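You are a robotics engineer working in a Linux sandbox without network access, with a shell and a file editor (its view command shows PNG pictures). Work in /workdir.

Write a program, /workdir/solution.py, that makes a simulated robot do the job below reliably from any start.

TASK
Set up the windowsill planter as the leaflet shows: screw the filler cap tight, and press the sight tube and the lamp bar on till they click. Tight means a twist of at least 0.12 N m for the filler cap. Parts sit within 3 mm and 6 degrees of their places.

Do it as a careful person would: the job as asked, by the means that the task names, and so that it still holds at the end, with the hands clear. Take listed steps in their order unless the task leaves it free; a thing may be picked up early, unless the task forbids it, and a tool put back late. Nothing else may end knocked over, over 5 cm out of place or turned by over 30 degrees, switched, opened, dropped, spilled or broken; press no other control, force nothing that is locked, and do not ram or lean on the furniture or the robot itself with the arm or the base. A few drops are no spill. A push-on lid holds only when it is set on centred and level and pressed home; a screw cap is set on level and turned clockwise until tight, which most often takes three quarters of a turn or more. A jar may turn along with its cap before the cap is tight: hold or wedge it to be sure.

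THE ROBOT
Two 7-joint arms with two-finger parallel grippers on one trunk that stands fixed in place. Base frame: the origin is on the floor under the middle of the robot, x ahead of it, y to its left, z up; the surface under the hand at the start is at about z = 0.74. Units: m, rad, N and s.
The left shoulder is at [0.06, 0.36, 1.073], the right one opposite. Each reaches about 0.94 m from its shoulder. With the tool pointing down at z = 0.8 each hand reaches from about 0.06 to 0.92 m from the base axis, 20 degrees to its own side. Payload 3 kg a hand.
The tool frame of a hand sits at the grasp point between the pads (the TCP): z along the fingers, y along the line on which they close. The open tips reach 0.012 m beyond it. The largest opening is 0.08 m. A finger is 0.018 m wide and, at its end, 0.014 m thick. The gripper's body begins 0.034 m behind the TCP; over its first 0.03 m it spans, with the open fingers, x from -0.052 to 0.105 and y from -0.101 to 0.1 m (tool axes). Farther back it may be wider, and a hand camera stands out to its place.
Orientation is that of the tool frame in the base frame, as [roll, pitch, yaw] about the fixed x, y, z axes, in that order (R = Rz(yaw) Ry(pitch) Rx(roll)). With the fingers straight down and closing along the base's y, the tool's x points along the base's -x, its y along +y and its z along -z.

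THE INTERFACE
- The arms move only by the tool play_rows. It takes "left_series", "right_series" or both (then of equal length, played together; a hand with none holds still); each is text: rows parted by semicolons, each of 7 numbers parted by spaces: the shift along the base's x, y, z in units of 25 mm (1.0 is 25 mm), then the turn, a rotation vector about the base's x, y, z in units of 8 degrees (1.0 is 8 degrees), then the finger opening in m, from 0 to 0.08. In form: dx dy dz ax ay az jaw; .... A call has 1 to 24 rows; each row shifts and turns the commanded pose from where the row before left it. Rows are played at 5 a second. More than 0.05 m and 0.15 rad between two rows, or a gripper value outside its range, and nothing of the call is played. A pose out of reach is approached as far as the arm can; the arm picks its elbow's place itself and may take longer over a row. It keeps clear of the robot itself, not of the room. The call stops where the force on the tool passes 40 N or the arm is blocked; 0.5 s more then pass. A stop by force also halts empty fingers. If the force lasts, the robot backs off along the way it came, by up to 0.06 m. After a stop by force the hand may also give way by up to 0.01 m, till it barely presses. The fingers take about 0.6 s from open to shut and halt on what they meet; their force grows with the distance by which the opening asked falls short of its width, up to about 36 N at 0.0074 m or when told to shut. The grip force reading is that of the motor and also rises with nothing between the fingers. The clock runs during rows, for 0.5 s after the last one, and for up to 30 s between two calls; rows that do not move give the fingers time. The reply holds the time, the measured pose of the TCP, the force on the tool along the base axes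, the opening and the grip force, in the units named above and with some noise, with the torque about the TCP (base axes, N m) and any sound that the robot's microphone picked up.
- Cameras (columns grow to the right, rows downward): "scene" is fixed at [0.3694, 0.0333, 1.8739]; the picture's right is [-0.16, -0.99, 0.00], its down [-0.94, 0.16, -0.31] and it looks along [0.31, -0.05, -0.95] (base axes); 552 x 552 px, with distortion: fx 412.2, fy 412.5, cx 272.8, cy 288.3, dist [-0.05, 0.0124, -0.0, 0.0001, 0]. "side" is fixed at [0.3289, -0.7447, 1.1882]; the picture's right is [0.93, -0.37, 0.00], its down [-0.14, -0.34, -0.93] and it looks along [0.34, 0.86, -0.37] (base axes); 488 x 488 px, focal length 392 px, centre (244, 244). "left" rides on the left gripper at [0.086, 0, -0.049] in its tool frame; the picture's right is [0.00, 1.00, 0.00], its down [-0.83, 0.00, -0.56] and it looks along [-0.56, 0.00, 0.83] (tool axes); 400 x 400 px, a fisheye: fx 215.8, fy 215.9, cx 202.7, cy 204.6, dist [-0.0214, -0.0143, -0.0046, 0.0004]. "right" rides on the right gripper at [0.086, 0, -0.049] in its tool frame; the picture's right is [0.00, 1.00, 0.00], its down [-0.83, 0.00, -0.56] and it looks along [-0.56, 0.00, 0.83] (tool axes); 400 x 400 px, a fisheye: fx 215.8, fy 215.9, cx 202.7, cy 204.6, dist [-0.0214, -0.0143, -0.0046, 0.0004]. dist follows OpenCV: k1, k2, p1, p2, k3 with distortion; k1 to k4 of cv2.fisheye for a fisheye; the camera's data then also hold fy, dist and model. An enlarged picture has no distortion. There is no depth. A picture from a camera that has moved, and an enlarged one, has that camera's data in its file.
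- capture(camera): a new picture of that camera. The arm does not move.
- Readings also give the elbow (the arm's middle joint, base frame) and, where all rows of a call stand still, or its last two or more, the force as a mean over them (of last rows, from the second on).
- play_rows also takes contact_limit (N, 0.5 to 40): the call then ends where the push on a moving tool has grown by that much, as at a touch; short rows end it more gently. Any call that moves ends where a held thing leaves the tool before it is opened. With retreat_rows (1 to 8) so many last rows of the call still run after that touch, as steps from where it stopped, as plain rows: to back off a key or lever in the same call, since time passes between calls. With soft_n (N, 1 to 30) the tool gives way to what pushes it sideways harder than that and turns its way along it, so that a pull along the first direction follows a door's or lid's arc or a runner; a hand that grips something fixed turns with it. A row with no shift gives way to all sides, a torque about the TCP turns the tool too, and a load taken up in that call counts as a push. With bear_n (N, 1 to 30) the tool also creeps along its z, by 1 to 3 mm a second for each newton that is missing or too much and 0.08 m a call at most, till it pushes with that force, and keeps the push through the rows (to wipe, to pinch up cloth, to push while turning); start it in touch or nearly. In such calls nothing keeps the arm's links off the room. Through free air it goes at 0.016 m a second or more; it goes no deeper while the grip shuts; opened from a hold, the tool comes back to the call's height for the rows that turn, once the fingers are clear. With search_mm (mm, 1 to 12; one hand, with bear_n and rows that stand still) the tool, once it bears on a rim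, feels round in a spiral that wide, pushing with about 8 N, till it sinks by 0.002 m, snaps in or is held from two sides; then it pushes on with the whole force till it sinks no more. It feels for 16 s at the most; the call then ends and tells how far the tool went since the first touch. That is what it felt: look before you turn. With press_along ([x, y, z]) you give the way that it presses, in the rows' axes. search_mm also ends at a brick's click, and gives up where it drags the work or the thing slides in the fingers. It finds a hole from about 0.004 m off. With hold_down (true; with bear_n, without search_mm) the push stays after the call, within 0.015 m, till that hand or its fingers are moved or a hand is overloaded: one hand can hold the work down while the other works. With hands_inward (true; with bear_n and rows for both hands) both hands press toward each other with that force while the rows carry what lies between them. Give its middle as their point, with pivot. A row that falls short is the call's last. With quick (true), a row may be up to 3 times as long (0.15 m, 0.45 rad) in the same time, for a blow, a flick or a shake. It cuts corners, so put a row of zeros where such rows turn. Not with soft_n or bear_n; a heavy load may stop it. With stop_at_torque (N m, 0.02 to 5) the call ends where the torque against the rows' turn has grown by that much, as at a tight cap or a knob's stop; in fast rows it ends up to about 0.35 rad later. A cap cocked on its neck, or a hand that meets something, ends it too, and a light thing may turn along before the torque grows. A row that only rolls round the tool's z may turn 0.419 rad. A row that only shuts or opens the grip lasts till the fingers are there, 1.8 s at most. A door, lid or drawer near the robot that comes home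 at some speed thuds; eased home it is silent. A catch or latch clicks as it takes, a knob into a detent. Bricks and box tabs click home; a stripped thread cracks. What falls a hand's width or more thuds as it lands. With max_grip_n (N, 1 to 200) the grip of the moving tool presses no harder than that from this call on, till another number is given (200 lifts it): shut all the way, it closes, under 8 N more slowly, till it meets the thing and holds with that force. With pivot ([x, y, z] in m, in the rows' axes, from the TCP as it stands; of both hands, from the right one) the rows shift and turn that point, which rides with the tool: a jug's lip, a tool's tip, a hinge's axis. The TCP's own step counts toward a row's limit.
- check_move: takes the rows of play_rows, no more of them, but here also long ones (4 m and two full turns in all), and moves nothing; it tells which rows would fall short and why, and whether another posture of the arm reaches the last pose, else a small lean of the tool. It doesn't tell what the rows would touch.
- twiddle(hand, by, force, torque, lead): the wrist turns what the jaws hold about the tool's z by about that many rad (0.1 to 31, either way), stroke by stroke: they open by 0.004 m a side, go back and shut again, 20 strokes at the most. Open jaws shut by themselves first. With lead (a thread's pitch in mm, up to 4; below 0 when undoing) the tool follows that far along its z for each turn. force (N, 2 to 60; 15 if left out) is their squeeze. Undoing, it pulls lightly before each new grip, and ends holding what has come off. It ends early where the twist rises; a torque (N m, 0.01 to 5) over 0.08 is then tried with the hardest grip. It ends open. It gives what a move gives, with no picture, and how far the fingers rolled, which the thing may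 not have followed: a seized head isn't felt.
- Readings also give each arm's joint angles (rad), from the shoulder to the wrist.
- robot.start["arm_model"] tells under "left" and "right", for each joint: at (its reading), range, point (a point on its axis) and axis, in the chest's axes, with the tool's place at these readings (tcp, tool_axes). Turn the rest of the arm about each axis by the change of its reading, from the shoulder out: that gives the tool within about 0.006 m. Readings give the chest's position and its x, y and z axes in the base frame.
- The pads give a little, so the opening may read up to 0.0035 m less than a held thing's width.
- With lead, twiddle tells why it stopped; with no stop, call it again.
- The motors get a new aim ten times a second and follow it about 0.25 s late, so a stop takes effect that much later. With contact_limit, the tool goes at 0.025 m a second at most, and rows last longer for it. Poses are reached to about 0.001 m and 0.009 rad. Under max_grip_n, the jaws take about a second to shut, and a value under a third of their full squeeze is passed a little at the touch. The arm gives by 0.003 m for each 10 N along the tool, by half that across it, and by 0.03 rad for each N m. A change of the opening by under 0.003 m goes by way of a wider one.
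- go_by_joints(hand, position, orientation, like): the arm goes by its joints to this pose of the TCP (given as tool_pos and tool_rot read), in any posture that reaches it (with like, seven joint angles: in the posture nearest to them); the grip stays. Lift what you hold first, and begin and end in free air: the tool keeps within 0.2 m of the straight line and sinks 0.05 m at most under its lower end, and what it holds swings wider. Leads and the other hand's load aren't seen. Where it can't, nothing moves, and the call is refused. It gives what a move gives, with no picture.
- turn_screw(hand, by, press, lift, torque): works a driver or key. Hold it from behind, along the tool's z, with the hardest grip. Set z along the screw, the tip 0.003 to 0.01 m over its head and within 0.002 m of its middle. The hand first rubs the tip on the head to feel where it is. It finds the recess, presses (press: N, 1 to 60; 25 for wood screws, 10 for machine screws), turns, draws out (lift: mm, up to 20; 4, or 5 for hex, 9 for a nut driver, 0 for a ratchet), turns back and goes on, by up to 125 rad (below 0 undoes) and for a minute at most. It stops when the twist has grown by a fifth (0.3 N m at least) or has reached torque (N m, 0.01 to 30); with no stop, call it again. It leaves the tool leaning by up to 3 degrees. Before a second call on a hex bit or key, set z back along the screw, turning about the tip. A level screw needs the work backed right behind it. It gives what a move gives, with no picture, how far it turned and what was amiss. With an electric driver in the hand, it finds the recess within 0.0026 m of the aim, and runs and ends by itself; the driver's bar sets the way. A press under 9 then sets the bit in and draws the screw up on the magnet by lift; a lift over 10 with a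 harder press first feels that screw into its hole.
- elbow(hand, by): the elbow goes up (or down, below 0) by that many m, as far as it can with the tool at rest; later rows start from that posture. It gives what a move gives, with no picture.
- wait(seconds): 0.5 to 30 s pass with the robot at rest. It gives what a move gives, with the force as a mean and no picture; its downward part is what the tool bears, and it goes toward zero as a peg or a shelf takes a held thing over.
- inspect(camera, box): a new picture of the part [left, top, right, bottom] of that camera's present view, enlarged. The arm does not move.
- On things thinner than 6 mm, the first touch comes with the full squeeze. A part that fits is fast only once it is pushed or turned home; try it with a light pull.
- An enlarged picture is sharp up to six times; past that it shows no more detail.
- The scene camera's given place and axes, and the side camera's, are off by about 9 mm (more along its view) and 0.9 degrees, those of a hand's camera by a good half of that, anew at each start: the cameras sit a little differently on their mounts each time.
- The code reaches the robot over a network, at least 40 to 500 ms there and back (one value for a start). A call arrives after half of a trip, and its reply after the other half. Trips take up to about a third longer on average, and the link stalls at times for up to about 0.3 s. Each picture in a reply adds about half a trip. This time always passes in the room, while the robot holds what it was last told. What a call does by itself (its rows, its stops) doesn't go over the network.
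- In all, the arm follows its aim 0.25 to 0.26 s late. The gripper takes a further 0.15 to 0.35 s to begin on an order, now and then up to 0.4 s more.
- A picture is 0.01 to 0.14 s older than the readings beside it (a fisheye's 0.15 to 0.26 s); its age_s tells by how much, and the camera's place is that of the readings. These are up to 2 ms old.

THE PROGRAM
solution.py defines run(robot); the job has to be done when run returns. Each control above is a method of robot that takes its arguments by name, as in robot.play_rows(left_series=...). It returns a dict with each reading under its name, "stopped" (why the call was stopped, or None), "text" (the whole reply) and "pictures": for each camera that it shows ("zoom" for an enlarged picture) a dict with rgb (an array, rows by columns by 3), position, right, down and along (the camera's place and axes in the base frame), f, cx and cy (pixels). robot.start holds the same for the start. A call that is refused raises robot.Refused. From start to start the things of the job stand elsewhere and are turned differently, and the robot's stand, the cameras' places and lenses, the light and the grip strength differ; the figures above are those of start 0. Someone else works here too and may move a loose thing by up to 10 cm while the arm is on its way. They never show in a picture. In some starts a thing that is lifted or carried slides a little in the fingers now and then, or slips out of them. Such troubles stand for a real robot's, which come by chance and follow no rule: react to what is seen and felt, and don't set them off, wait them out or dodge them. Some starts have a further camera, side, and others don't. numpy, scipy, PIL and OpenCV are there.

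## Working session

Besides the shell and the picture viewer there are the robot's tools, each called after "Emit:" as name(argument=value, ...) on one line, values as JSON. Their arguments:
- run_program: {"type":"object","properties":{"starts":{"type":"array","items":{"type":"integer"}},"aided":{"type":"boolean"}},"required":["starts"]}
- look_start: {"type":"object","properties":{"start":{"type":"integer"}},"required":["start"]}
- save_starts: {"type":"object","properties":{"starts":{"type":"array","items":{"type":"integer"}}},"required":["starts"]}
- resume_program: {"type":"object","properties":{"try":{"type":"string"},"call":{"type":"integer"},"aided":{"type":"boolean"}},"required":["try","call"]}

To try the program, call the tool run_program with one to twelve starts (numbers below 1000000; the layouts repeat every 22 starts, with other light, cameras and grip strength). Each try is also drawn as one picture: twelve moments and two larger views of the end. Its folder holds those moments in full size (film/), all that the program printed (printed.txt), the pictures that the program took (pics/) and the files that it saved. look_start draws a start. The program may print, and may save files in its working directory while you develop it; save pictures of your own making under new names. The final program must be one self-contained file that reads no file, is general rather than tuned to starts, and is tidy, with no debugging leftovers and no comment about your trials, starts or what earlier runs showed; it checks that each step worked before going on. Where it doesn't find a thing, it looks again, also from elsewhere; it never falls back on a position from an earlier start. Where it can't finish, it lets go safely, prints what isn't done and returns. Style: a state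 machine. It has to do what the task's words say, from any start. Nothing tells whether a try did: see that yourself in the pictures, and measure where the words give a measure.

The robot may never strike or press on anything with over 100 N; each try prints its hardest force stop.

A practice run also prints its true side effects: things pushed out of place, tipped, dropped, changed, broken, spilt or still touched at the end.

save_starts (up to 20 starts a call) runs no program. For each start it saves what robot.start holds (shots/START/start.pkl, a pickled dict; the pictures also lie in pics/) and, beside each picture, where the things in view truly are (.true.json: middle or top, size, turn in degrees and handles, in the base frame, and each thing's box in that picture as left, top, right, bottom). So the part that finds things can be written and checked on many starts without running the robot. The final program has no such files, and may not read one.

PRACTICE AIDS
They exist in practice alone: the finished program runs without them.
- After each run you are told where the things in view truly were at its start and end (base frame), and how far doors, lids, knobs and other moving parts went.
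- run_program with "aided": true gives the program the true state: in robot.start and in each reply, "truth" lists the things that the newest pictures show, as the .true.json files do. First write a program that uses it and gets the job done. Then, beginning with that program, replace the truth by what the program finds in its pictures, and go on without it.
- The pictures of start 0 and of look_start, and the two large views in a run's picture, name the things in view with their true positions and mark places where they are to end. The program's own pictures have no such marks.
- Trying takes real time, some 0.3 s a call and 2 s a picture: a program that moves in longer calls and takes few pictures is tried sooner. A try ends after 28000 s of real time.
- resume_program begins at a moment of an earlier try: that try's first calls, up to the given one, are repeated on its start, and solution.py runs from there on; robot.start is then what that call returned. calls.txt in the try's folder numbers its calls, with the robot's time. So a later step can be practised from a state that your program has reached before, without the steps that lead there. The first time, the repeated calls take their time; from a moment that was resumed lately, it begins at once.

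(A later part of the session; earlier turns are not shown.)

```bash
cd /workdir; cat dev/a_head.py dev/d_arm.py
```

```text
"""Sets up the windowsill planter in the order of its leaflet.

Every part goes through the same states: find it, plan a grasp, pick it up, look at it in the
fingers, carry it, seat it and check it. Things are found by colour and then measured by fitting
their outlines to the pictures of the hand cameras, which are first calibrated on the tank.
"""
import contextlib
import copy
import functools
import itertools
from collections import Counter
from dataclasses import dataclass, field, replace

import cv2
import numpy as np

TABLE = 0.74
UP = np.array([0.0, 0.0, 1.0])
DOWN = np.diag([-1.0, 1.0, -1.0])
HANDS = ("left", "right")


class Trouble(Exception):
    """A step did not go as it should."""


# ---------------------------------------------------------------- geometry

def vec(*values):
    return np.array(values, float)


def unit(v):
    return v / (np.linalg.norm(v, axis=-1, keepdims=True) + 1e-12)


def norm(v):
    return float(np.linalg.norm(v))


def wrap(angle, period=2 * np.pi):
    return (angle + period / 2) % period - period / 2


def turn(rotvec):
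    return cv2.Rodrigues(np.array(rotvec, float))[0]


def turn_of(rotation):
    """Rotation vector of a rotation by less than half a turn."""
    skew = vec(rotation[2, 1] - rotation[1, 2], rotation[0, 2] - rotation[2, 0],
               rotation[1, 0] - rotation[0, 1]) / 2
    return unit(skew) * np.arctan2(norm(skew), (np.trace(rotation) - 1) / 2)


def about_z(angle):
    return turn((0, 0, angle))


@dataclass
class Frame:
    """A rigid placement: origin p and axes R."""
    p: np.ndarray
    R: np.ndarray = field(default_factory=lambda: np.eye(3))

    def __matmul__(self, other):
        return Frame(self.p + self.R @ other.p, self.R @ other.R)

    def out(self, points):
        return np.asarray(points) @ self.R.T + self.p

    def into(self, points):
        return (np.asarray(points) - self.p) @ self.R

    def inverse(self):
        return Frame(-self.R.T @ self.p, self.R.T)

    def moved(self, shift):
        return Frame(self.p + shift, self.R)

    def raised(self, height):
        return self.moved(height * UP)

    def nudged(self, step):
        """Shifted by step[:3] and turned by step[3:], both along its own axes."""
        return self @ Frame(step[:3], turn(step[3:]))

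    @property
    def yaw(self):
        return float(np.arctan2(-self.R[0, 1], self.R[1, 1]))

    @property
    def tilt(self):
        return float(np.arccos(np.clip(self.R[2, 2], -1, 1)))


def freedoms(frame, pivot=None, x=0.0, y=0.0, z=0.0, roll=0.0, pitch=0.0, yaw=0.0):
    """Shifts along and turns about a pivot's axes (by default the base's), each as a nudge of a frame."""
    pivot = frame.inverse() @ (pivot or Frame(frame.p))
    shifts = [(*size * axis, 0, 0, 0) for size, axis in zip((x, y, z), pivot.R.T) if size]
    turns = [(*np.cross(pivot.p, size * axis), *size * axis)
             for size, axis in zip((roll, pitch, yaw), pivot.R.T) if size]
    return np.array(shifts + turns)


def upright(x, y, z, yaw=0.0):
    return Frame(vec(x, y, z), about_z(yaw))


def tool_axes(yaw, lean=0.0):
    """Fingers down; a positive lean swings them toward the hand camera's side."""
    return about_z(yaw) @ turn((0, lean, 0)) @ DOWN


# ---------------------------------------------------------------- arms

CAMERA_AT = vec(0.086, 0, -0.049)
CAMERA_ALONG = vec(-0.562, 0, 0.827)
UPPER_ARM, FOREARM = np.hypot(0.316, 0.0825), np.hypot(0.384, 0.0825)
WRIST_BACK, WRIST_ASIDE = 0.2075, 0.088


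@dataclass
class Pose:
    """A tool frame with its heading counted through whole turns, as the wrist winds."""
    frame: Frame
    heading: float

    @staticmethod
    def of(frame, near):
        return Pose(frame, near + wrap(frame.yaw - near))

    @staticmethod
    def at(point, heading, lean=0.0):
        return Pose(Frame(np.array(point, float), tool_axes(heading, lean)), heading)

    @property
    def p(self):
        return self.frame.p

    def moved(self, shift):
        return Pose(self.frame.moved(shift), self.heading)

    def raised(self, height):
        return self.moved(height * UP)

    def level(self, z):
        return self.raised(z - self.p[2])

    def toward(self, goal, share):
        start, end = (about_z(-pose.heading) @ pose.frame.R for pose in (self, goal))
        heading = self.heading + share * (goal.heading - self.heading)
        axes = about_z(heading) @ turn(share * turn_of(end @ start.T)) @ start
        return Pose(Frame(self.p + share * (goal.p - self.p), axes), heading)

    def steps_to(self, goal, shift, angle):
        start, end = (about_z(-pose.heading) @ pose.frame.R for pose in (self, goal))
        swing = np.hypot(goal.heading - self.heading, 1.4 * norm(turn_of(end @ start.T)))
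        count = int(np.ceil(max(norm(goal.p - self.p) / shift, swing / angle, 1e-9)))
        return [self.toward(goal, (i + 1) / count) for i in range(count)]


def row_between(start, end, jaw):
    numbers = [*(end.p - start.p) / 0.025,
               *turn_of(end.frame.R @ start.frame.R.T) / np.radians(8), jaw]
    return " ".join(f"{number:.6f}" for number in numbers)


def read_frame(reply, hand):
    roll, pitch, yaw = reply[hand + "_tool_rot"]
    return Frame(vec(*reply[hand + "_tool_pos"]),
                 about_z(yaw) @ turn((0, pitch, 0)) @ turn((roll, 0, 0)))


class Arm:
    """One arm: keeps the commanded pose, plays paths and knows what it can reach."""

    def __init__(self, robot, name):
        self.robot, self.name = robot, name
        self.side = 1 if name == "left" else -1
        model = robot.start["arm_model"][name]
        self.shoulder = vec(*robot.start["chest position"]) + model["point"][0]
        self.limits = np.array(model["range"])
        self.reply, self.heard = robot.start, ""
        self.aim = self.pose
        self.jaw = min(self.width, 0.08)
        self.mount, self.wood, self.mishaps = np.zeros(6), None, []
        self.lens = View(robot.start["pictures"][name])
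        self.eye = self.aim.frame.inverse() @ self.lens.given
        self.home = Pose.at((0.29, 0.57 * self.side, 1.05), 0.3 * self.side)

    @property
    def pose(self):
        frame = read_frame(self.reply, self.name)
        return Pose.of(frame, self.bearing(frame.p) + self.side * self.reply[self.name + "_joint angles"][6])

    @property
    def width(self):
        return self.reply[self.name + "_grip_width"]

    @property
    def force(self):
        return vec(*self.reply[self.name + "_ft_force"])

    @property
    def moment(self):
        return vec(*self.reply[self.name + "_moment"])

    def bearing(self, point):
        return float(np.arctan2(*(point - self.shoulder)[1::-1]))

    def windings(self, frame):
        """The poses, whole turns of the wrist apart, that might give a tool frame."""
        neutral = self.bearing(frame.p) + self.side * self.limits[6].mean()
        first = Pose.of(frame, neutral)
        other = Pose(frame, first.heading - np.sign(first.heading - neutral) * 2 * np.pi)
        return [first] + [other] * int(abs(other.heading - neutral) < 3.5)

    def posture(self, poses):
        """Elbow-up posture for each pose: (room to the nearest limit, elbow, wrist).

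        The room is in metres of stretch; a radian of a joint counts as a tenth of a metre.
        """
        point = np.array([pose.p for pose in poses])
        axes = np.array([pose.frame.R for pose in poses])
        heading = np.array([pose.heading for pose in poses])
        along = axes[:, :, 2]
        flange = point - WRIST_BACK * along - self.shoulder
        aside = unit(np.cross(along, np.cross(UP, flange)))
        for _ in range(12):
            wrist = flange - WRIST_ASIDE * aside
            far = np.linalg.norm(wrist, axis=1)
            ahead = unit(wrist * (1, 1, 0))
            span = np.clip(far, 0.1, UPPER_ARM + FOREARM - 1e-4)
            rise = np.arcsin(wrist[:, 2] / far)
            upper = rise + np.arccos((UPPER_ARM**2 + span**2 - FOREARM**2) / (2 * UPPER_ARM * span))
            fore = rise - np.arccos((FOREARM**2 + span**2 - UPPER_ARM**2) / (2 * FOREARM * span)) - 0.212
            forearm = ahead * np.cos(fore)[:, None] + UP * np.sin(fore)[:, None]
            left = np.cross(UP, ahead)
            hinge = np.cross(forearm, along) + 1e-3 * left
            hinge = unit(hinge * np.sign(np.sum(hinge * left, 1))[:, None])
            wanted = unit(np.cross(along, hinge))
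            unsettled = np.linalg.norm(wanted - aside, axis=1)
            aside = unit(aside + wanted)
        roll = np.arccos(np.clip(np.sum(hinge * left, 1), -1, 1))
        bend = np.arctan2(np.sum(forearm * aside, 1), np.sum(forearm * along, 1))
        twist = np.arctan2(np.sum(axes[:, :, 1] * -aside, 1), np.sum(axes[:, :, 0] * -aside, 1))
        winding = heading - np.arctan2(ahead[:, 1], ahead[:, 0])
        twist = (winding + wrap(twist - winding)) * self.side
        angles = np.min([twist - self.limits[6, 0] - 0.15, self.limits[6, 1] - twist - 0.15,
                         self.limits[1, 1] - (np.pi / 2 - upper - 0.255) - 0.02, bend + 0.3,
                         1.3 - roll, 0.3 - 3 * unsettled], axis=0)
        other_hand = np.linalg.norm((point - self.home.p * (1, -1, 1))[:, :2], axis=1) - 0.27
        room = np.min([UPPER_ARM + FOREARM - far, far - 0.21, 0.1 * angles, other_hand], axis=0)
        elbow = UPPER_ARM * (ahead * np.cos(upper)[:, None] + UP * np.sin(upper)[:, None])
        return room, elbow + self.shoulder, wrist + self.shoulder

    def play(self, poses, **options):
        """Plays a row for each pose. Gives False where the arm stopped or fell short."""
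        for first in range(0, len(poses), 24):
            path = [self.aim] + poses[first:first + 24]
            rows = ";".join(row_between(a, b, self.jaw) for a, b in zip(path, path[1:]))
            self.reply = self.robot.play_rows(**{self.name + "_series": rows}, **options)
            self.heard += str(self.reply.get("heard", ""))
            self.aim = path[-1]
            if self.reply["stopped"] or "out of reach" in self.reply["text"]:
                self.aim = self.pose
                return False
        return True

    def go(self, *goals, speed=0.2, swing=0.7, rest=0, **options):
        """Straight through the goals at that speed, then so many rows at rest."""
        poses = [self.aim]
        for goal in goals:
            poses += poses[-1].steps_to(goal, speed / 5, swing / 5)
        return self.play(poses[1:] + poses[-1:] * rest, **options)

    def move(self, *goals, **options):
        """The same, on a way that has to be free."""
        if not self.go(*goals, **options):
            raise Trouble(self.reply["stopped"] or "a pose was out of reach")

    def settle(self, goal, point=np.zeros(3), tolerance=0.0015):
        """Goes to a goal nearby and corrects the aim till a point that rides with the tool is in its place."""
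        aim = goal
        for _ in range(3):
            self.move(aim, speed=0.025, swing=0.4, rest=1, contact_limit=8)
            here = self.pose.frame
            miss = (here.out(point) - goal.frame.out(point)) * (1, 1, 0.6)
            if norm(miss) < tolerance and norm(here.R - goal.frame.R) < 0.02:
                break
            aim = aim.toward(Pose.of(goal.frame @ here.inverse() @ aim.frame, goal.heading), 0.8)
        self.aim = goal

    def bear(self, force):
        """Creeps down or up till the tool presses on what is under it with about that force."""
        for _ in range(10):
            missing = force - self.force[2]
            if abs(missing) < 1.3 + 0.1 * force:
                break
            self.move(self.aim.raised(-np.clip(0.00045 * missing, -0.004, 0.003)), rest=1)

    def set_jaw(self, width):
        self.jaw = float(np.clip(width, 0, 0.08))
        self.play([self.aim])

    def screens(self, tool):
        """The hand itself, as what hides a part of its camera's picture."""
        return [(solid, tool @ BACKWARD) for solid in finger_blocks(round(1000 * self.width)) + HAND_BODY]

    def imagine(self, pose):
        """The view that the hand camera would have from a pose."""
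        view = copy.copy(self.lens)
        view.camera, view.screens = (pose.frame @ self.eye).nudged(self.mount), self.screens(pose.frame)
        return view

    def look(self, points=None):
        """The hand camera's whole picture, or an enlarged one of some points that lie close together."""
        box = None if points is None else self.imagine(self.pose).box(points, 14)
        if box and box[2] - box[0] < 250:
            picture = self.robot.inspect(camera=self.name, box=box)["pictures"]["zoom"]
        else:
            picture = self.robot.capture(camera=self.name)["pictures"][self.name]
        view = View({**picture, "position": self.pose.frame.out(self.eye.p)}, self.mount)
        view.screens = self.screens(self.pose.frame)
        return view
```

```bash
cd /workdir; cat dev/e_plan.py
```

```text
# ---------------------------------------------------------------- planning

@dataclass(frozen=True)
class Handling:
    """How a kind of part is held and seated; lengths in mm."""
    width: float            # between the pads
    tip: float              # the fingertips' height over its foot
    entry: float            # how far over its seat it may first meet something
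    shown: float = 0        # the height from which it can be seen once seated
    push: float = 3         # the force that seats it, N
    click: float = 0        # the force that then makes it click, N
    at: tuple = (0, 0)      # where it is held
    higher: float = 0       # how much higher it can be held where a tray's rim is in the fingertips' way
    on: str = "tank"        # what is measured to find its seat
    peeks: tuple = ((0, 0, 40),)    # the shifts in the tank's frame, best first, that show the camera its seat
    spins: tuple = ()       # the headings, in quarter turns, at which it can be held; any if none is given


HANDLING = {
    "float": Handling(11.7, 55, 57, shown=57),
    "deck": Handling(12, 12.4, 25, push=4, at=FIN, spins=(0, 2),
                     peeks=((0, -170, 90), (0, -140, 60), (0, -200, 150), (0, -80, 20))),
    "cap": Handling(35, 4, 6, higher=6),
    "tube": Handling(30, 28, 21, push=4, click=9),
    "pot": Handling(46.7, 33.8, 33, shown=32.7),
    "seedling": Handling(30.5, 40.7, 40, shown=39, on="pot"),
    "dome": Handling(14.7, 54.2, 40, on="pot"),
    "post": Handling(15.8, 166, 50, shown=62, push=4, spins=(0, 1, 2, 3)),
    "bar": Handling(22, 2.5, 14, click=7, at=LAMP_BLOCK, higher=7, on="post", spins=(1, 3),
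                    peeks=((50, 0, 10), (-50, 0, 10))),
}
LEANS = (0, 0.17, -0.25, 0.33, 0.5, -0.5, 0.7, -0.75, 0.88)
RAISING_LEANS = (1.15, -0.8, 1.3, -0.65, 1.0, -0.95, 1.45, 1.57)
SHIFTING_LEANS = (1.57, -1.57, 1.25, -1.25, -0.95)
JAW_PLAYS = (14, 7)
LIFT, HOVER, CARRY_HEIGHT = 0.048, 0.012, TABLE + 0.09
GOOD_PLAN, POOR_PLAN = 2.0, 1.5


def grasp_of(kind, spin, lean, lower):
    """The tool's frame in that of the part that it holds, so many mm lower than usual.

    The tips of leaning fingers stop short of the part's far side.
    """
    how, along, across = HANDLING[kind], np.cos(lean), abs(np.sin(lean))
    short = max(12.3 * across - max(9 * along, 3.5) + 2 * (abs(lean) < 1), 0)
    if abs(lean) > 0.6 and kind in ("float", "post"):
        short = max(short, 12.3 * across + 9 * along - how.width / 2 + 1.5)
    height = 46 if kind == "tube" and lean > 1 else how.tip + 12.3 * along + 9 * across - lower
    point = vec(*how.at, height) + about_z(spin)[:, 0] * short * np.sign(lean)
    return Frame(point / 1000, tool_axes(spin, lean))


def grips_of(part, goal):
    """The grips that may serve to take a part to a goal, as (cost, lean, lower)."""
    if not part.lying:
        return [(abs(lean) + 0.1 * up, lean, -up) for up in sorted({0, HANDLING[part.kind].higher}) for lean in LEANS]
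    if goal.tilt < 1:
        return [(0.5 * abs(lean), lean, 0) for lean in RAISING_LEANS]
    lowers = (80, 40, 120, 155) if part.kind == "post" else (0,)
    return [(1.6 - abs(lean) + 0.1 * rank, lean, lower) for rank, lower in enumerate(lowers) for lean in SHIFTING_LEANS]


def spins_of(kind, frame):
    if HANDLING[kind].spins:
        return np.pi / 2 * vec(*HANDLING[kind].spins)
    if frame.tilt < 0.15:
        return np.radians(np.arange(0, 360, 10))
    rolls = vec(0, 0.15, -0.15, 0.3, -0.3, 0.45, -0.45)
    return np.arctan2(frame.R[2, 1], frame.R[2, 0]) + np.concatenate([rolls, rolls + np.pi])


def gap_between(points, solids, frame):
    local = frame.into(points)
    return min(solid.distance(local).min(initial=1.0) for solid in solids)


class Space:
    """The things on the table as a cloud of points that the arms keep clear of."""

    def __init__(self, things):
        self.points = np.vstack([np.zeros((0, 3))] + [thing.skin for thing in things])

    def around(self, point, radius, floor=0.0):
        points = self.points[self.points[:, 2] > floor]
        return points[np.linalg.norm(points - point, axis=1) < radius]

    def arm_gap(self, pose, elbow, wrist):
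        """The clearance of all but the fingers."""
        back = pose.frame @ BACKWARD
        body = HAND_BODY + [HAND_CAMERA]
        gaps = [gap_between(self.around(back.out((0, 0, 0.07)), 0.16), body, back), lowest(body, back) - TABLE - 0.008]
        joints = back.out((0, 0, 0.13)), back.out((0, 0, WRIST_BACK + 0.02)), wrist, elbow
        high = self.points[self.points[:, 2] > min(joint[2] for joint in joints) - 0.09]
        for start, end, radius in zip(joints, joints[1:], (0.047, 0.056, 0.06)):
            share = np.clip((high - start) @ (end - start) / norm(end - start) ** 2, 0, 1)
            gaps.append(np.linalg.norm(high - start - share[:, None] * (end - start), axis=1).min(initial=1.0) - radius)
        return min(gaps)

    def finger_gap(self, pose, opening, downward=False):
        """The fingers' clearance; on the way down, what stays under their tips does not count."""
        back, fingers = pose.frame @ BACKWARD, finger_blocks(round(opening))
        return gap_between(self.around(pose.p, 0.1, downward * lowest(fingers, back)), fingers, back)

    def free(self, arm, poses, margin, opening, load=None):
        """Whether the arm reaches all these poses and clears everything by a margin, with its load."""
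        room, elbows, wrists = arm.posture(poses)
        if room.min() < 0.002:
            return False
        for pose, elbow, wrist in zip(poses, elbows, wrists):
            if min(self.finger_gap(pose, opening), self.arm_gap(pose, elbow, wrist)) < margin:
                return False
            if load and gap_between(self.around(pose.p, 0.24), BULK[load.kind], pose.frame @ load.frame) < margin:
                return False
        return True

    def route(self, arm, start, goal, opening, load=None):
        """Poses to go through: up, across as low as is safe, and down. None if there is no free way."""
        hanging = [pose.p[2] - lowest(BULK[load.kind], pose.frame @ load.frame) if load else 0.04
                   for pose in (start, start.toward(goal, 0.5), goal)]
        floor = max(start.p[2], goal.p[2], CARRY_HEIGHT + max(hanging))
        for margin, rise, back in itertools.product((0.018, 0.006), np.arange(0, 0.3, 0.025), (0, 0.05, 0.12)):
            first, last = (pose.level(floor + rise).moved(back * unit((arm.shoulder - pose.p) * (1, 1, 0)))
                           for pose in (start, goal))
            ends = start.steps_to(first, 0.02, 1) + last.steps_to(goal, 0.02, 1)[:-1]
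            if (self.free(arm, [first] + first.steps_to(last, 0.03, 0.25), margin, opening, load)
                    and (self.free(arm, ends, 0.003, opening, load) if back else arm.posture(ends)[0].min() > 0)):
                return [first, last, goal]
        return None

    def vantage(self, arm, point, heading, lean, distance, margin=0.03):
        """A pose whose camera looks at a point, drawn back and up as far as need be; None if there is none."""
        axes = tool_axes(heading, lean)
        ideal = Pose(Frame(point - axes @ (CAMERA_AT + distance * CAMERA_ALONG), axes), heading)
        inward = unit((arm.shoulder - ideal.p) * (1, 1, 0))
        for back, rise in sorted(itertools.product(np.arange(0, 0.25, 0.03), np.arange(0, 0.16, 0.03)), key=sum):
            pose = ideal.moved(back * inward + rise * UP)
            if arm.posture([pose])[0][0] > 0.015 and self.free(arm, [pose], margin, 80):
                return pose
        return None

    def holds(self, arm, kind, frame, grip, opening, lift):
        """The ways to hold a part that stands in a frame, as (worth, spin, pose)."""
        options = [(spin, pose) for spin in spins_of(kind, frame)
                   for pose in arm.windings(frame @ grasp_of(kind, spin, *grip))]
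        poses = [pose for _, pose in options]
        room, elbows, wrists = arm.posture(poses)
        room = np.minimum(room, arm.posture([pose.raised(lift) for pose in poses])[0])
        own, floor, found = Space([Thing(kind, frame)]), lowest(BULK[kind], frame) - 0.002, []
        for index in np.flatnonzero(room > 0.004):
            spin, pose = options[index]
            gap = self.finger_gap(pose, opening, downward=True)
            if lowest(finger_blocks(round(opening)), pose.frame @ BACKWARD) < floor:
                continue
            for space in (self, own):
                if gap > 0.002:
                    gap = min(gap, space.arm_gap(pose, elbows[index], wrists[index]) + 0.004 * (space is own) - 0.002)
            if gap > 0.002:
                winding = abs(pose.heading - arm.bearing(pose.p))
                worth = min(gap / 0.012, 1) + 20 * min(room[index], 0.03) - 0.03 * winding
                failures = sum(norm((pose.p - tried.p)[:2]) < 0.02 and abs(pose.heading - tried.heading) < 0.6
                               for tried in arm.mishaps)
                found.append((worth - 0.4 * failures, spin, pose))
        return found


@dataclass
class Plan:
    """One hand takes a part at the pick pose and lets go of it at the place pose."""
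    worth: float
    arm: Arm
    part: Thing
    pick: Pose
    place: Pose
    opening: float
    purpose: str = "seat"

    def __post_init__(self):
        self.load = Thing(self.part.kind, self.pick.frame.inverse() @ self.part.frame)
        self.goal = self.place.frame @ self.load.frame

    @property
    def hover(self):
        return self.place.raised(HANDLING[self.part.kind].entry / 1000 + HOVER)


def plan_move(arms, part, goal, others):
    """The best plan to bring a part to a goal frame among other things, or None."""
    space, how, best = Space(others), HANDLING[part.kind], None
    for play, (cost, *grip), (rank, arm) in itertools.product(JAW_PLAYS, grips_of(part, goal), enumerate(arms)):
        cost, opening = cost + 0.15 * rank + 0.13 * (JAW_PLAYS[0] - play), how.width + play
        if best and best.worth > 3.1 - cost:
            continue
        picks = space.holds(arm, part.kind, part.frame, grip, opening, LIFT)
        places = space.holds(arm, part.kind, goal, grip, opening, how.entry / 1000 + HOVER) if picks else []
        plans = [Plan(first + second - cost - 0.01 * abs(place.heading - pick.heading), arm, part, pick, place, opening)
                 for (first, spin, pick), (second, other_spin, place) in itertools.product(picks, places)
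                 if spin == other_spin or part.kind not in ("deck", "bar")]
        for plan in sorted(plans, key=lambda plan: -plan.worth)[:2]:
            if (not best or plan.worth > best.worth) and space.route(
                    arm, plan.pick.raised(LIFT), plan.hover, how.width, plan.load):
                best = plan
    return best


def free_spots(part, others, overhead, tilt=0.0):
    """Frames on bare table at which a part could wait, the roomiest and handiest first."""
    points = Space([thing for thing in others if "tray" not in thing.kind]).points
    rims = Space([thing for thing in others if "tray" in thing.kind]).points
    yaws = (0, -np.pi / 2, np.pi / 2, np.pi) if tilt or part.kind in ("deck", "bar") else (0,)
    spots = []
    for x, y, yaw in itertools.product(np.arange(0.36, 0.7, 0.05), np.arange(-0.5, 0.65, 0.05), yaws):
        frame = upright(x, y, TABLE, yaw)
        if tilt:
            frame = resting(part.kind, frame.R @ turn((0, tilt, 0)), frame.p)
        if overhead.bare(frame.out(SKIN[part.kind])) and gap_between(rims, BULK[part.kind], frame) > 0.03:
            room = gap_between(points[::3] * (1, 1, 0) + TABLE * UP, BULK[part.kind], frame)
            if room > 0.04:
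                spots.append((min(room, 0.14) - 0.1 * norm(frame.p - part.frame.p), frame))
    return [frame for _, frame in sorted(spots, key=lambda spot: -spot[0])]


def plan_relay(arms, part, goal, others, overhead):
    """A plan to set a part down where a better plan can take it on to its goal."""
    spots = free_spots(part, others, overhead)
    roomy = spots[:max(len(spots) // 2, 8)]
    for spot in sorted(roomy, key=lambda spot: norm(spot.p - goal.p) + norm(spot.p - part.frame.p))[:8]:
        first = plan_move(arms, part, spot, others)
        if not first and not HANDLING[part.kind].spins and not part.lying:
            return None
        second = first and plan_move(arms, Thing(part.kind, spot), goal, others)
        if second and second.worth > GOOD_PLAN:
            return replace(first, purpose="aside")
    return None


def plan_shift(arms, part, others, overhead):
    """A plan to lay a fallen part where there is room to raise it."""
    for spot in free_spots(part, others, overhead, LYING[part.kind])[:16]:
        first = plan_move(arms, part, spot, others)
        second = first and plan_move(arms, Thing(part.kind, spot), upright(*spot.p[:2], TABLE), others)
        if second and second.worth > GOOD_PLAN:
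            return replace(first, purpose="aside")
    return None


def plan_clearing(arms, part, goal, others, loose, overhead, least):
    """A plan to move aside a loose neighbour, after which a plan for the part would have at least some worth."""
    def nearness(thing):
        return min(np.linalg.norm(thing.skin - frame.p - 0.12 * UP, axis=1).min() for frame in (part.frame, goal))

    def eased(things):
        direct = plan_move(arms, part, goal, things)
        plan = direct if direct and direct.worth > least else plan_relay(arms, part, goal, things, overhead)
        return plan and plan.worth > least

    for blocker in sorted((thing for thing in loose if thing is not part), key=nearness)[:3]:
        rest = [thing for thing in others if thing is not blocker]
        if eased(rest):
            for spot in free_spots(blocker, rest + [part], overhead)[:8]:
                plan = plan_move(arms, blocker, spot, rest + [part])
                if plan and eased(rest + [Thing(blocker.kind, spot)]):
                    return replace(plan, purpose="aside")
    return None


def plan_drag(arms, part, goal, things, planter):
    """A plan to slide the planter, by its deck, a little way from a part that stands too close to it."""
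    deck = next(thing for thing in planter if thing.kind == "deck")
    rest = [thing for thing in things if thing not in planter + [part]]
    for way in (0.018, 0.03):
        shift = -way * np.sign(deck.frame.into(part.frame.p)[1]) * deck.frame.R[:, 1]
        after = [Thing(thing.kind, thing.frame.moved(shift)) for thing in planter]
        if plan_move(arms, part, goal.moved(shift), rest + after):
            plan = plan_move(arms, deck, deck.frame.moved(shift), [thing for thing in things if thing is not deck])
            return plan and replace(plan, purpose="drag")
    return None


def plan_step(arms, parts, goal, things, loose, overhead):
    """The next move toward getting one of some like parts to a goal: direct if that is easy, else by a detour."""
    def others(part):
        return [thing for thing in things if thing is not part]

    best = None
    for part in parts:
        plan = plan_move(arms, part, goal, others(part))
        if plan and (not best or plan.worth > best.worth):
            best = plan
        if best and best.worth > GOOD_PLAN:
            return best
    for part in parts:
        plans = [plan_relay(arms, part, goal, others(part), overhead)]
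        if part.lying and part.kind in LYING and not (plans[0] and plans[0].worth > GOOD_PLAN):
            plans.append(plan_shift(arms, part, others(part), overhead))
        for plan in plans:
            if plan and (not best or plan.worth > best.worth + 0.3):
                best = plan
    if not best or best.worth < POOR_PLAN:
        for part in parts:
            plan = plan_clearing(arms, part, goal, others(part), loose, overhead, best.worth + 0.3 if best else -np.inf)
            if plan:
                return plan
    return best
```

```bash
cd /workdir; sed -n 1,360p dev/f_job.py
```

```text
# ---------------------------------------------------------------- what stands where

DECK_HEIGHT = 0.055
DECKED = SHAPES["tank"] + [solid.altered(lift=DECK_HEIGHT) for solid in SHAPES["deck"]]
BACK_WALL, SIDE_WALL = 0.19, 0.735      # how far the room's walls are behind the leaflet and to its left
SEEN = 0.6                              # the share of a shape's outline that a picture has to show


def fit_mount(views, frame):
    """Finds how a hand camera sits on its mount from its views of the empty tank. Gives that and the tank's frame."""
    inside = views[0].project(frame.out(SKIN["tank"] * (0.7, 0.5, 1)))
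    white = np.median(sample(views[0].smooth, inside[None])[0], axis=0)
    hues, mount = [view.without(white) for view in views], np.zeros(6)
    ways = freedoms(frame, x=0.02, y=0.02, yaw=0.05)
    for slack in (0.03, 0.006, 0.003):
        fits = [(view, *locate([view], [TUB], frame, freedoms(frame, None, 0.01, 0.01, 0.01, 0.02, 0.02, 0.05),
                               freedoms(frame, x=slack, y=slack, z=slack / 2, yaw=2 * slack))) for view in hues]
        fits = [(view, first) for view, first, support in fits if support > SEEN + 0.1]
        if len(fits) < 4:
            raise Trouble("the pictures of the tank do not agree")
        clear, firsts = zip(*fits)
        frame, _ = refine(clear, [TUB], frame, ways, firsts, mount)
        for view in views + hues:
            view.camera = view.given.nudged(mount)

    def socket_seen(guess):
        return sum(match(view.behind([Thing("tub", guess)]), [POST_SOCKET], guess, freedoms(guess, x=0.001, y=0.001))[1]
                   for view in views)

    frame, _ = refine(views + hues, SHAPES["tank"], max(frame, frame @ HALF_TURN, key=socket_seen), ways, None, mount)
    return mount, frame


class Bench:
    """The things on the table: the tank, the parts mounted on it, the loose parts and the rest."""

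    def __init__(self):
        self.tank, self.mounted, self.loose, self.fixed, self.refuted = None, [], [], [], []
        self.overhead = self.first_overhead = self.changed = None
        self.drift = np.zeros(3)

    @property
    def planter(self):
        return [self.tank] + self.mounted if self.tank else []

    @property
    def things(self):
        return self.fixed + self.loose + self.planter

    def others(self, thing):
        return [other for other in self.things if other is not thing]

    def on_tank(self, kind):
        return next((part for part in self.mounted if part.kind == kind), None)

    def survey(self, robot, wanted):
        """Finds everything afresh with the scene camera."""
        def view_of(picture):
            return View({**picture, "position": picture["position"] + self.drift})

        views = [view_of(robot.capture(camera="scene")["pictures"]["scene"])]
        for x, y in itertools.product((0.47, 0.87), (-0.36, 0.08, 0.52)):
            box = views[0].box(patch_of_table(x, y, 0.22), 0)
            views.append(view_of(robot.inspect(camera="scene", box=box)["pictures"]["zoom"]))
        self.overhead = Overhead(views, wood_colour(views[1:4]), (0.24, -0.62), (1.15, 0.78))
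        self.changed = self.first_overhead and self.overhead.change_since(self.first_overhead)
        self.find_tank(self.overhead, anywhere=not self.mounted)
        wanted = wanted + Counter(SCENERY)
        found = recognise(self.overhead, wanted, self.planter, self.refuted, self.loose, self.changed)
        self.loose = [thing for thing in found if thing.kind in PARTS]
        self.fixed = [thing for thing in found if thing.kind in SCENERY]
        leaflet = next((thing.frame.p for thing in found if thing.kind == "leaflet"), None)
        if leaflet is None:
            raise Trouble("the leaflet is not to be seen")
        self.fixed += [Thing("wall", upright(leaflet[0] + BACK_WALL, 0, TABLE, -np.pi / 2)),
                       Thing("wall", upright(0.6, leaflet[1] + SIDE_WALL, TABLE))]

    def correct(self, shift):
        """Takes it that the scene camera has seen everything off by a shift, and keeps its picture to compare."""
        self.drift, self.first_overhead = self.drift + shift, self.overhead
        self.overhead.camera = self.overhead.camera.moved(shift)
        for thing in self.loose + self.fixed:
            thing.frame = thing.frame.moved(shift)

    def move_tank(self, frame):
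        for part in self.mounted:
            part.frame = frame @ self.tank.frame.inverse() @ part.frame
        self.tank.frame = frame

    def find_tank(self, overhead, anywhere):
        """Finds the planter. One that is known stays where it was, unless it is plainly seen close by."""
        kind, height = ("deck", DECK_HEIGHT) if self.on_tank("deck") else ("tank", 0)
        found = overhead.search(kind, [rest.raised(height) for rest in standing(kind)],
                                lambda spot: anywhere or self.tank.near(spot, 0.06))
        if found and found[0][0] > (0.7 if anywhere else 1.0):
            frame = found[0][1]
            self.tank = self.tank or Thing("tank", frame)
            before = self.tank.frame.yaw
            self.move_tank(upright(*frame.p[:2], TABLE, before + wrap(frame.yaw - before, np.pi)))
        elif anywhere:
            raise Trouble("the tank is not to be seen")

    def measure_tank(self, views, slack, pivot=None, swivel=0.0):
        """Fits the planter near where it was, if the views show enough of it; it may have swivelled about a pivot."""
        solids = DECKED if self.on_tank("deck") else SHAPES["tank"]
        views = [view.behind(part for part in self.mounted + self.loose if part is not self.on_tank("deck"))
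                 for view in views]
        frame = self.tank.frame
        if len(outline(views[0], solids, frame)[0]) < 25:
            return
        frame, support = locate(views, solids, frame, freedoms(frame, x=0.01, y=0.01, z=0.0015, yaw=0.05),
                                freedoms(frame, pivot, x=slack, y=slack, yaw=4 * slack + swivel))
        if support < SEEN - 0.15:
            raise Trouble("the tank is not where it was")
        self.move_tank(upright(*frame.p[:2], TABLE, frame.yaw))

    def centred_on_pot(self, views, seat):
        """A seat shifted with the rim of the pot there, if the views show that well."""
        pots = [part.frame for part in self.mounted if part.kind == "pot"]
        pot, rim = min(pots, key=lambda frame: norm(frame.p - seat.p)), SHAPES["pot"][1:]
        views = [view.behind(part for part in self.mounted if HANDLING[part.kind].on == "pot") for view in views]
        frame, support = locate(views, rim, pot, freedoms(pot, x=0.003, y=0.003, z=0.0005),
                                freedoms(pot, x=0.005, y=0.005))
        plain = support > SEEN + 0.1 and len(outline(views[-1], rim, frame)[0]) > 60
        return seat.moved((frame.p - pot.p) * (1, 1, 0)) if plain else seat

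    def leaning_with_post(self, view, seat):
        """A seat on the post, moved as the post leans in its socket."""
        post = self.on_tank("post")
        frame, support = locate([self.screened(view, post)], SHAPES["post"], post.frame,
                                freedoms(post.frame, x=0.003, y=0.003, roll=0.015, pitch=0.015),
                                freedoms(post.frame, x=0.008, y=0.008))
        if support < SEEN:
            raise Trouble("the post is not seen in its socket")
        return frame @ post.frame.inverse() @ seat

    def screened(self, view, thing):
        """A view of a thing, of which its neighbours may hide a part."""
        return view.behind(other for other in self.loose + self.planter
                           if other is not thing and other.near(thing.frame.p, 0.12))

    def measure(self, views, thing, slack):
        """Fits a thing near where it is thought to be. Gives its frame and the fit's support."""
        frame, pivot, tipping = thing.frame, thing.pivot, 0.05 * (thing.frame.tilt > 0.03)
        swivel = 0.12 * bool(HANDLING[thing.kind].spins or tipping)
        return locate([self.screened(view, thing) for view in views], SHAPES[thing.kind], frame,
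                      freedoms(frame, pivot, 0.01, 0.01, 0.002, tipping * (not thing.lying), tipping, swivel),
                      freedoms(frame, pivot, x=slack, y=slack, yaw=swivel))

    def refute(self, thing):
        self.refuted.append(thing)
        self.loose = [part for part in self.loose if part is not thing]

    def examine(self, view, part):
        """Finds how a part rests that may have fallen, or that it is not there."""
        screened, pivot, fits = self.screened(view, part), part.pivot, []
        matches = [match(screened, SHAPES[part.kind], rest, freedoms(rest, pivot, x=0.018, y=0.018, yaw=0.12))
                   for rest in rests_near(part)]
        first_seen = part.frame
        for part.frame, _ in sorted(matches, key=lambda entry: -entry[1])[:8]:
            for _ in range(3):
                part.frame, support = self.measure([view], part, 0.003)
            fits.append((support - 0.03 * (part.frame.tilt > 0.03), part.frame))
        support, part.frame = max(fits, key=lambda fit: fit[0])
        part.doubtful = False
        if support < SEEN + 0.1:
            part.frame = first_seen
            self.refute(part)

    def confirm(self, views, part, slack):
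        """Measures a part that has to be there."""
        frame, support = self.measure(views, part, slack)
        if support < SEEN:
            self.refute(part)
            raise Trouble(f"the {part.kind} is not where it was")
        part.frame = frame

    def refresh(self, view, part):
        """Corrects the places of a part and of those neighbours that a view shows in full."""
        for thing in self.loose:
            if (thing is not part and norm(thing.frame.p - part.frame.p) < 0.2
                    and self.screened(view, thing).visible(thing.skin).mean() > 0.9):
                frame, support = self.measure([view], thing, 0.015)
                if support > SEEN + 0.1:
                    thing.frame = frame
        self.confirm([view], part, 0.02)


# ---------------------------------------------------------------- the job

def seat_at(spot, height):
    return Frame(vec(*spot, height) / 1000)


# The leaflet's order: each part with its seat in the tank's frame.
STEPS = [Thing("float", seat_at(WELL, 5)), Thing("deck", seat_at((0, 0), 55)),
         Thing("cap", seat_at(NECK, 72.7)), Thing("tube", seat_at(WELL, 65)),
         *[Thing(kind, seat_at(HOLES[hole], height))
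           for kind, height in (("pot", 33), ("seedling", 36), ("dome", 65)) for hole in (1, 0, 2)],
         Thing("post", seat_at(SOCKET, 5)), Thing("bar", seat_at((0, 28.8), 195))]
CAP_HOME, CAP_PITCH, CAP_TORQUE, CAP_STROKE = seat_at(NECK, 65), 0.0025, 0.19, 2.6

# Looks at the tank for calibration: its point in the picture's middle, heading, lean and distance.
SIGHTS = [((0, 0), 0, 0, 0.35), ((0, 0.13), 0.3, 0, 0.3), ((0, 0.05), 1.5, 0, 0.2), ((-0.12, 0), 0, -0.2, 0.36),
          ((0, -0.1), -0.3, 0, 0.22), ((0, -0.05), -1.5, 0, 0.33), ((0, 0), -2.9, 0.1, 0.27)]
# The middles of the squares in which the hand cameras search the table.
TOUR = [(0.5, 0.55), (0.8, 0.55), (0.8, 0.25), (0.5, 0.25), (0.5, -0.05), (0.8, -0.05), (0.8, -0.35), (0.5, -0.35)]
# Sideways offsets, in mm, at which a part that does not go in is tried again.
RETRIES = [(0, 0), (0, 0), (1.3, 0), (-1.3, 0), (0, 1.3), (0, -1.3), (1.7, 1.7), (-1.7, -1.7), (1.7, -1.7), (-1.7, 1.7)]
DEPTH_TOLERANCE = 0.0035
MOST_SETBACKS, MOST_STATES = 7, 400


class Job:
    """The state machine. Each state is a method that gives the next one."""

    def __init__(self, robot):
        self.robot, self.bench = robot, Bench()
        self.arms = [Arm(robot, name) for name in HANDS]
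        self.steps = list(STEPS)
        self.plan = self.held = self.seat = self.target = self.sight = None
        self.attempt = self.setbacks = 0
        self.searched = self.dragged = self.cap_tight = False
        self.troubles = (Trouble, robot.Refused, ValueError, IndexError, cv2.error)

    def run(self):
        state = self.survey
        for _ in range(MOST_STATES):
            try:
                state = state()
            except self.troubles as trouble:
                self.note(trouble)
                state = self.recover
            if state is None or self.setbacks > MOST_SETBACKS:
                break
        self.finish()

    # ------------------------------------------------------------ helpers

    def note(self, setback):
        print("Setback:", setback)
        self.setbacks += 1

    @property
    def arm(self):
        """The arm at work."""
        return self.arms[0]

    @property
    def how(self):
        return HANDLING[self.plan.part.kind]

    @property
    def carried(self):
        """The held part in the base frame."""
        return Thing(self.held.kind, self.arm.pose.frame @ self.held.frame)

    @property
    def needed(self):
        return Counter(step.kind for step in self.steps)

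    @property
    def missing(self):
        return self.needed - Counter(part.kind for part in self.bench.loose)

    def holding_at(self, frame):
        """The pose that brings the held part to a frame."""
        return Pose.of(frame @ self.held.frame.inverse(), self.plan.place.heading)

    def hovering_over(self, frame):
        return self.holding_at(frame).raised(self.how.entry / 1000 + HOVER)

    def use(self, arm):
        if arm is not self.arm:
            self.park(self.arm)
            self.arms.reverse()

    def use_nearer(self, point):
        self.use(min(self.arms, key=lambda arm: norm(arm.shoulder - point)))

    def way_to(self, arm, goal):
        opening = self.how.width if self.held else 1000 * arm.jaw
        return Space(self.bench.things).route(arm, arm.aim, goal, opening, self.held)

    def park(self, arm):
        if norm(arm.aim.p - arm.home.p) > 0.02:
            arm.move(*self.way_to(arm, arm.home) or (arm.aim.level(arm.home.p[2]), arm.home))

    def travel(self, goal):
        way = self.way_to(self.arm, goal)
        if not way:
            raise Trouble("there is no free way for the hand")
        self.arm.move(way[0], way[0], way[1], way[1], goal, speed=0.14 if self.held else 0.2, rest=2)
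        self.feel_held()

    def feel_grip(self, kind):
        """Makes sure that the fingers have shut on the right width."""
        if abs(1000 * self.arm.width - HANDLING[kind].width + 1) > 3:
            raise Trouble(f"the {kind} is not between the pads")

    def feel_held(self):
        if self.held and self.arm.width < 0.005:
            raise Trouble(f"the {self.held.kind} has left the fingers")

    def go_to_see(self, thing, heading):
        """Takes the hand camera to where it sees a thing well, at about that heading if it can."""
        arm, space, points = self.arm, Space(self.bench.things), thing.skin
        middle, distance, options = points.mean(0), 0.17 + 0.4 * np.ptp(SKIN[thing.kind], axis=0).max(), []
        bearing = arm.bearing(middle)
        for way, lean in itertools.product((heading, bearing, bearing + 1.5, bearing - 1.5), (0.1, 0.45)):
            pose = space.vantage(arm, middle, way, lean, distance)
            if pose:
                share = self.bench.screened(arm.imagine(pose), thing).visible(points).mean()
                options.append((share - 0.03 * len(options), pose))
                if share > 0.7:
                    break
        if not options:
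            self.bench.refute(thing)
            raise Trouble(f"there is no place to see the {thing.kind} from")
        self.travel(max(options, key=lambda option: option[0])[1])

    # ------------------------------------------------------------ finding things

    def survey(self):
        """Takes the arms out of the scene camera's way and finds everything."""
        for arm in self.arms:
            self.park(arm)
        self.bench.survey(self.robot, self.needed)
        self.searched = False
        return self.calibrate

    def calibrate(self):
        """Finds how a hand's camera sits on its mount, from several pictures of the tank."""
        waiting = [arm for arm in self.arms if arm.wood is None]
        if not waiting:
            return self.scout
        self.use(waiting[0])
        arm, bench, views = self.arm, self.bench, []
        before = bench.tank.frame.p
        for (ahead, aside), heading, lean, distance in SIGHTS:
            point = bench.tank.frame.p + (ahead, arm.side * aside, 0.03)
            pose = Space(bench.things).vantage(arm, point, arm.bearing(point) + arm.side * heading, lean, distance)
            if pose:
                self.travel(pose)
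                views.append(arm.look())
                if len(views) == 1:
                    bench.find_tank(Overhead(views, wood_colour(views), before - 0.27, before + 0.27), anywhere=False)
        arm.mount, bench.tank.frame = fit_mount(views, bench.tank.frame)
        arm.wood = wood_colour(views)
        if len(waiting) == 2:
            bench.correct(bench.tank.frame.p - before)
        return self.calibrate

    def search(self):
        """Goes over the table with the hand cameras for parts that the scene camera has not found."""
        bench = self.bench
        for x, y in TOUR:
            if not self.missing:
```

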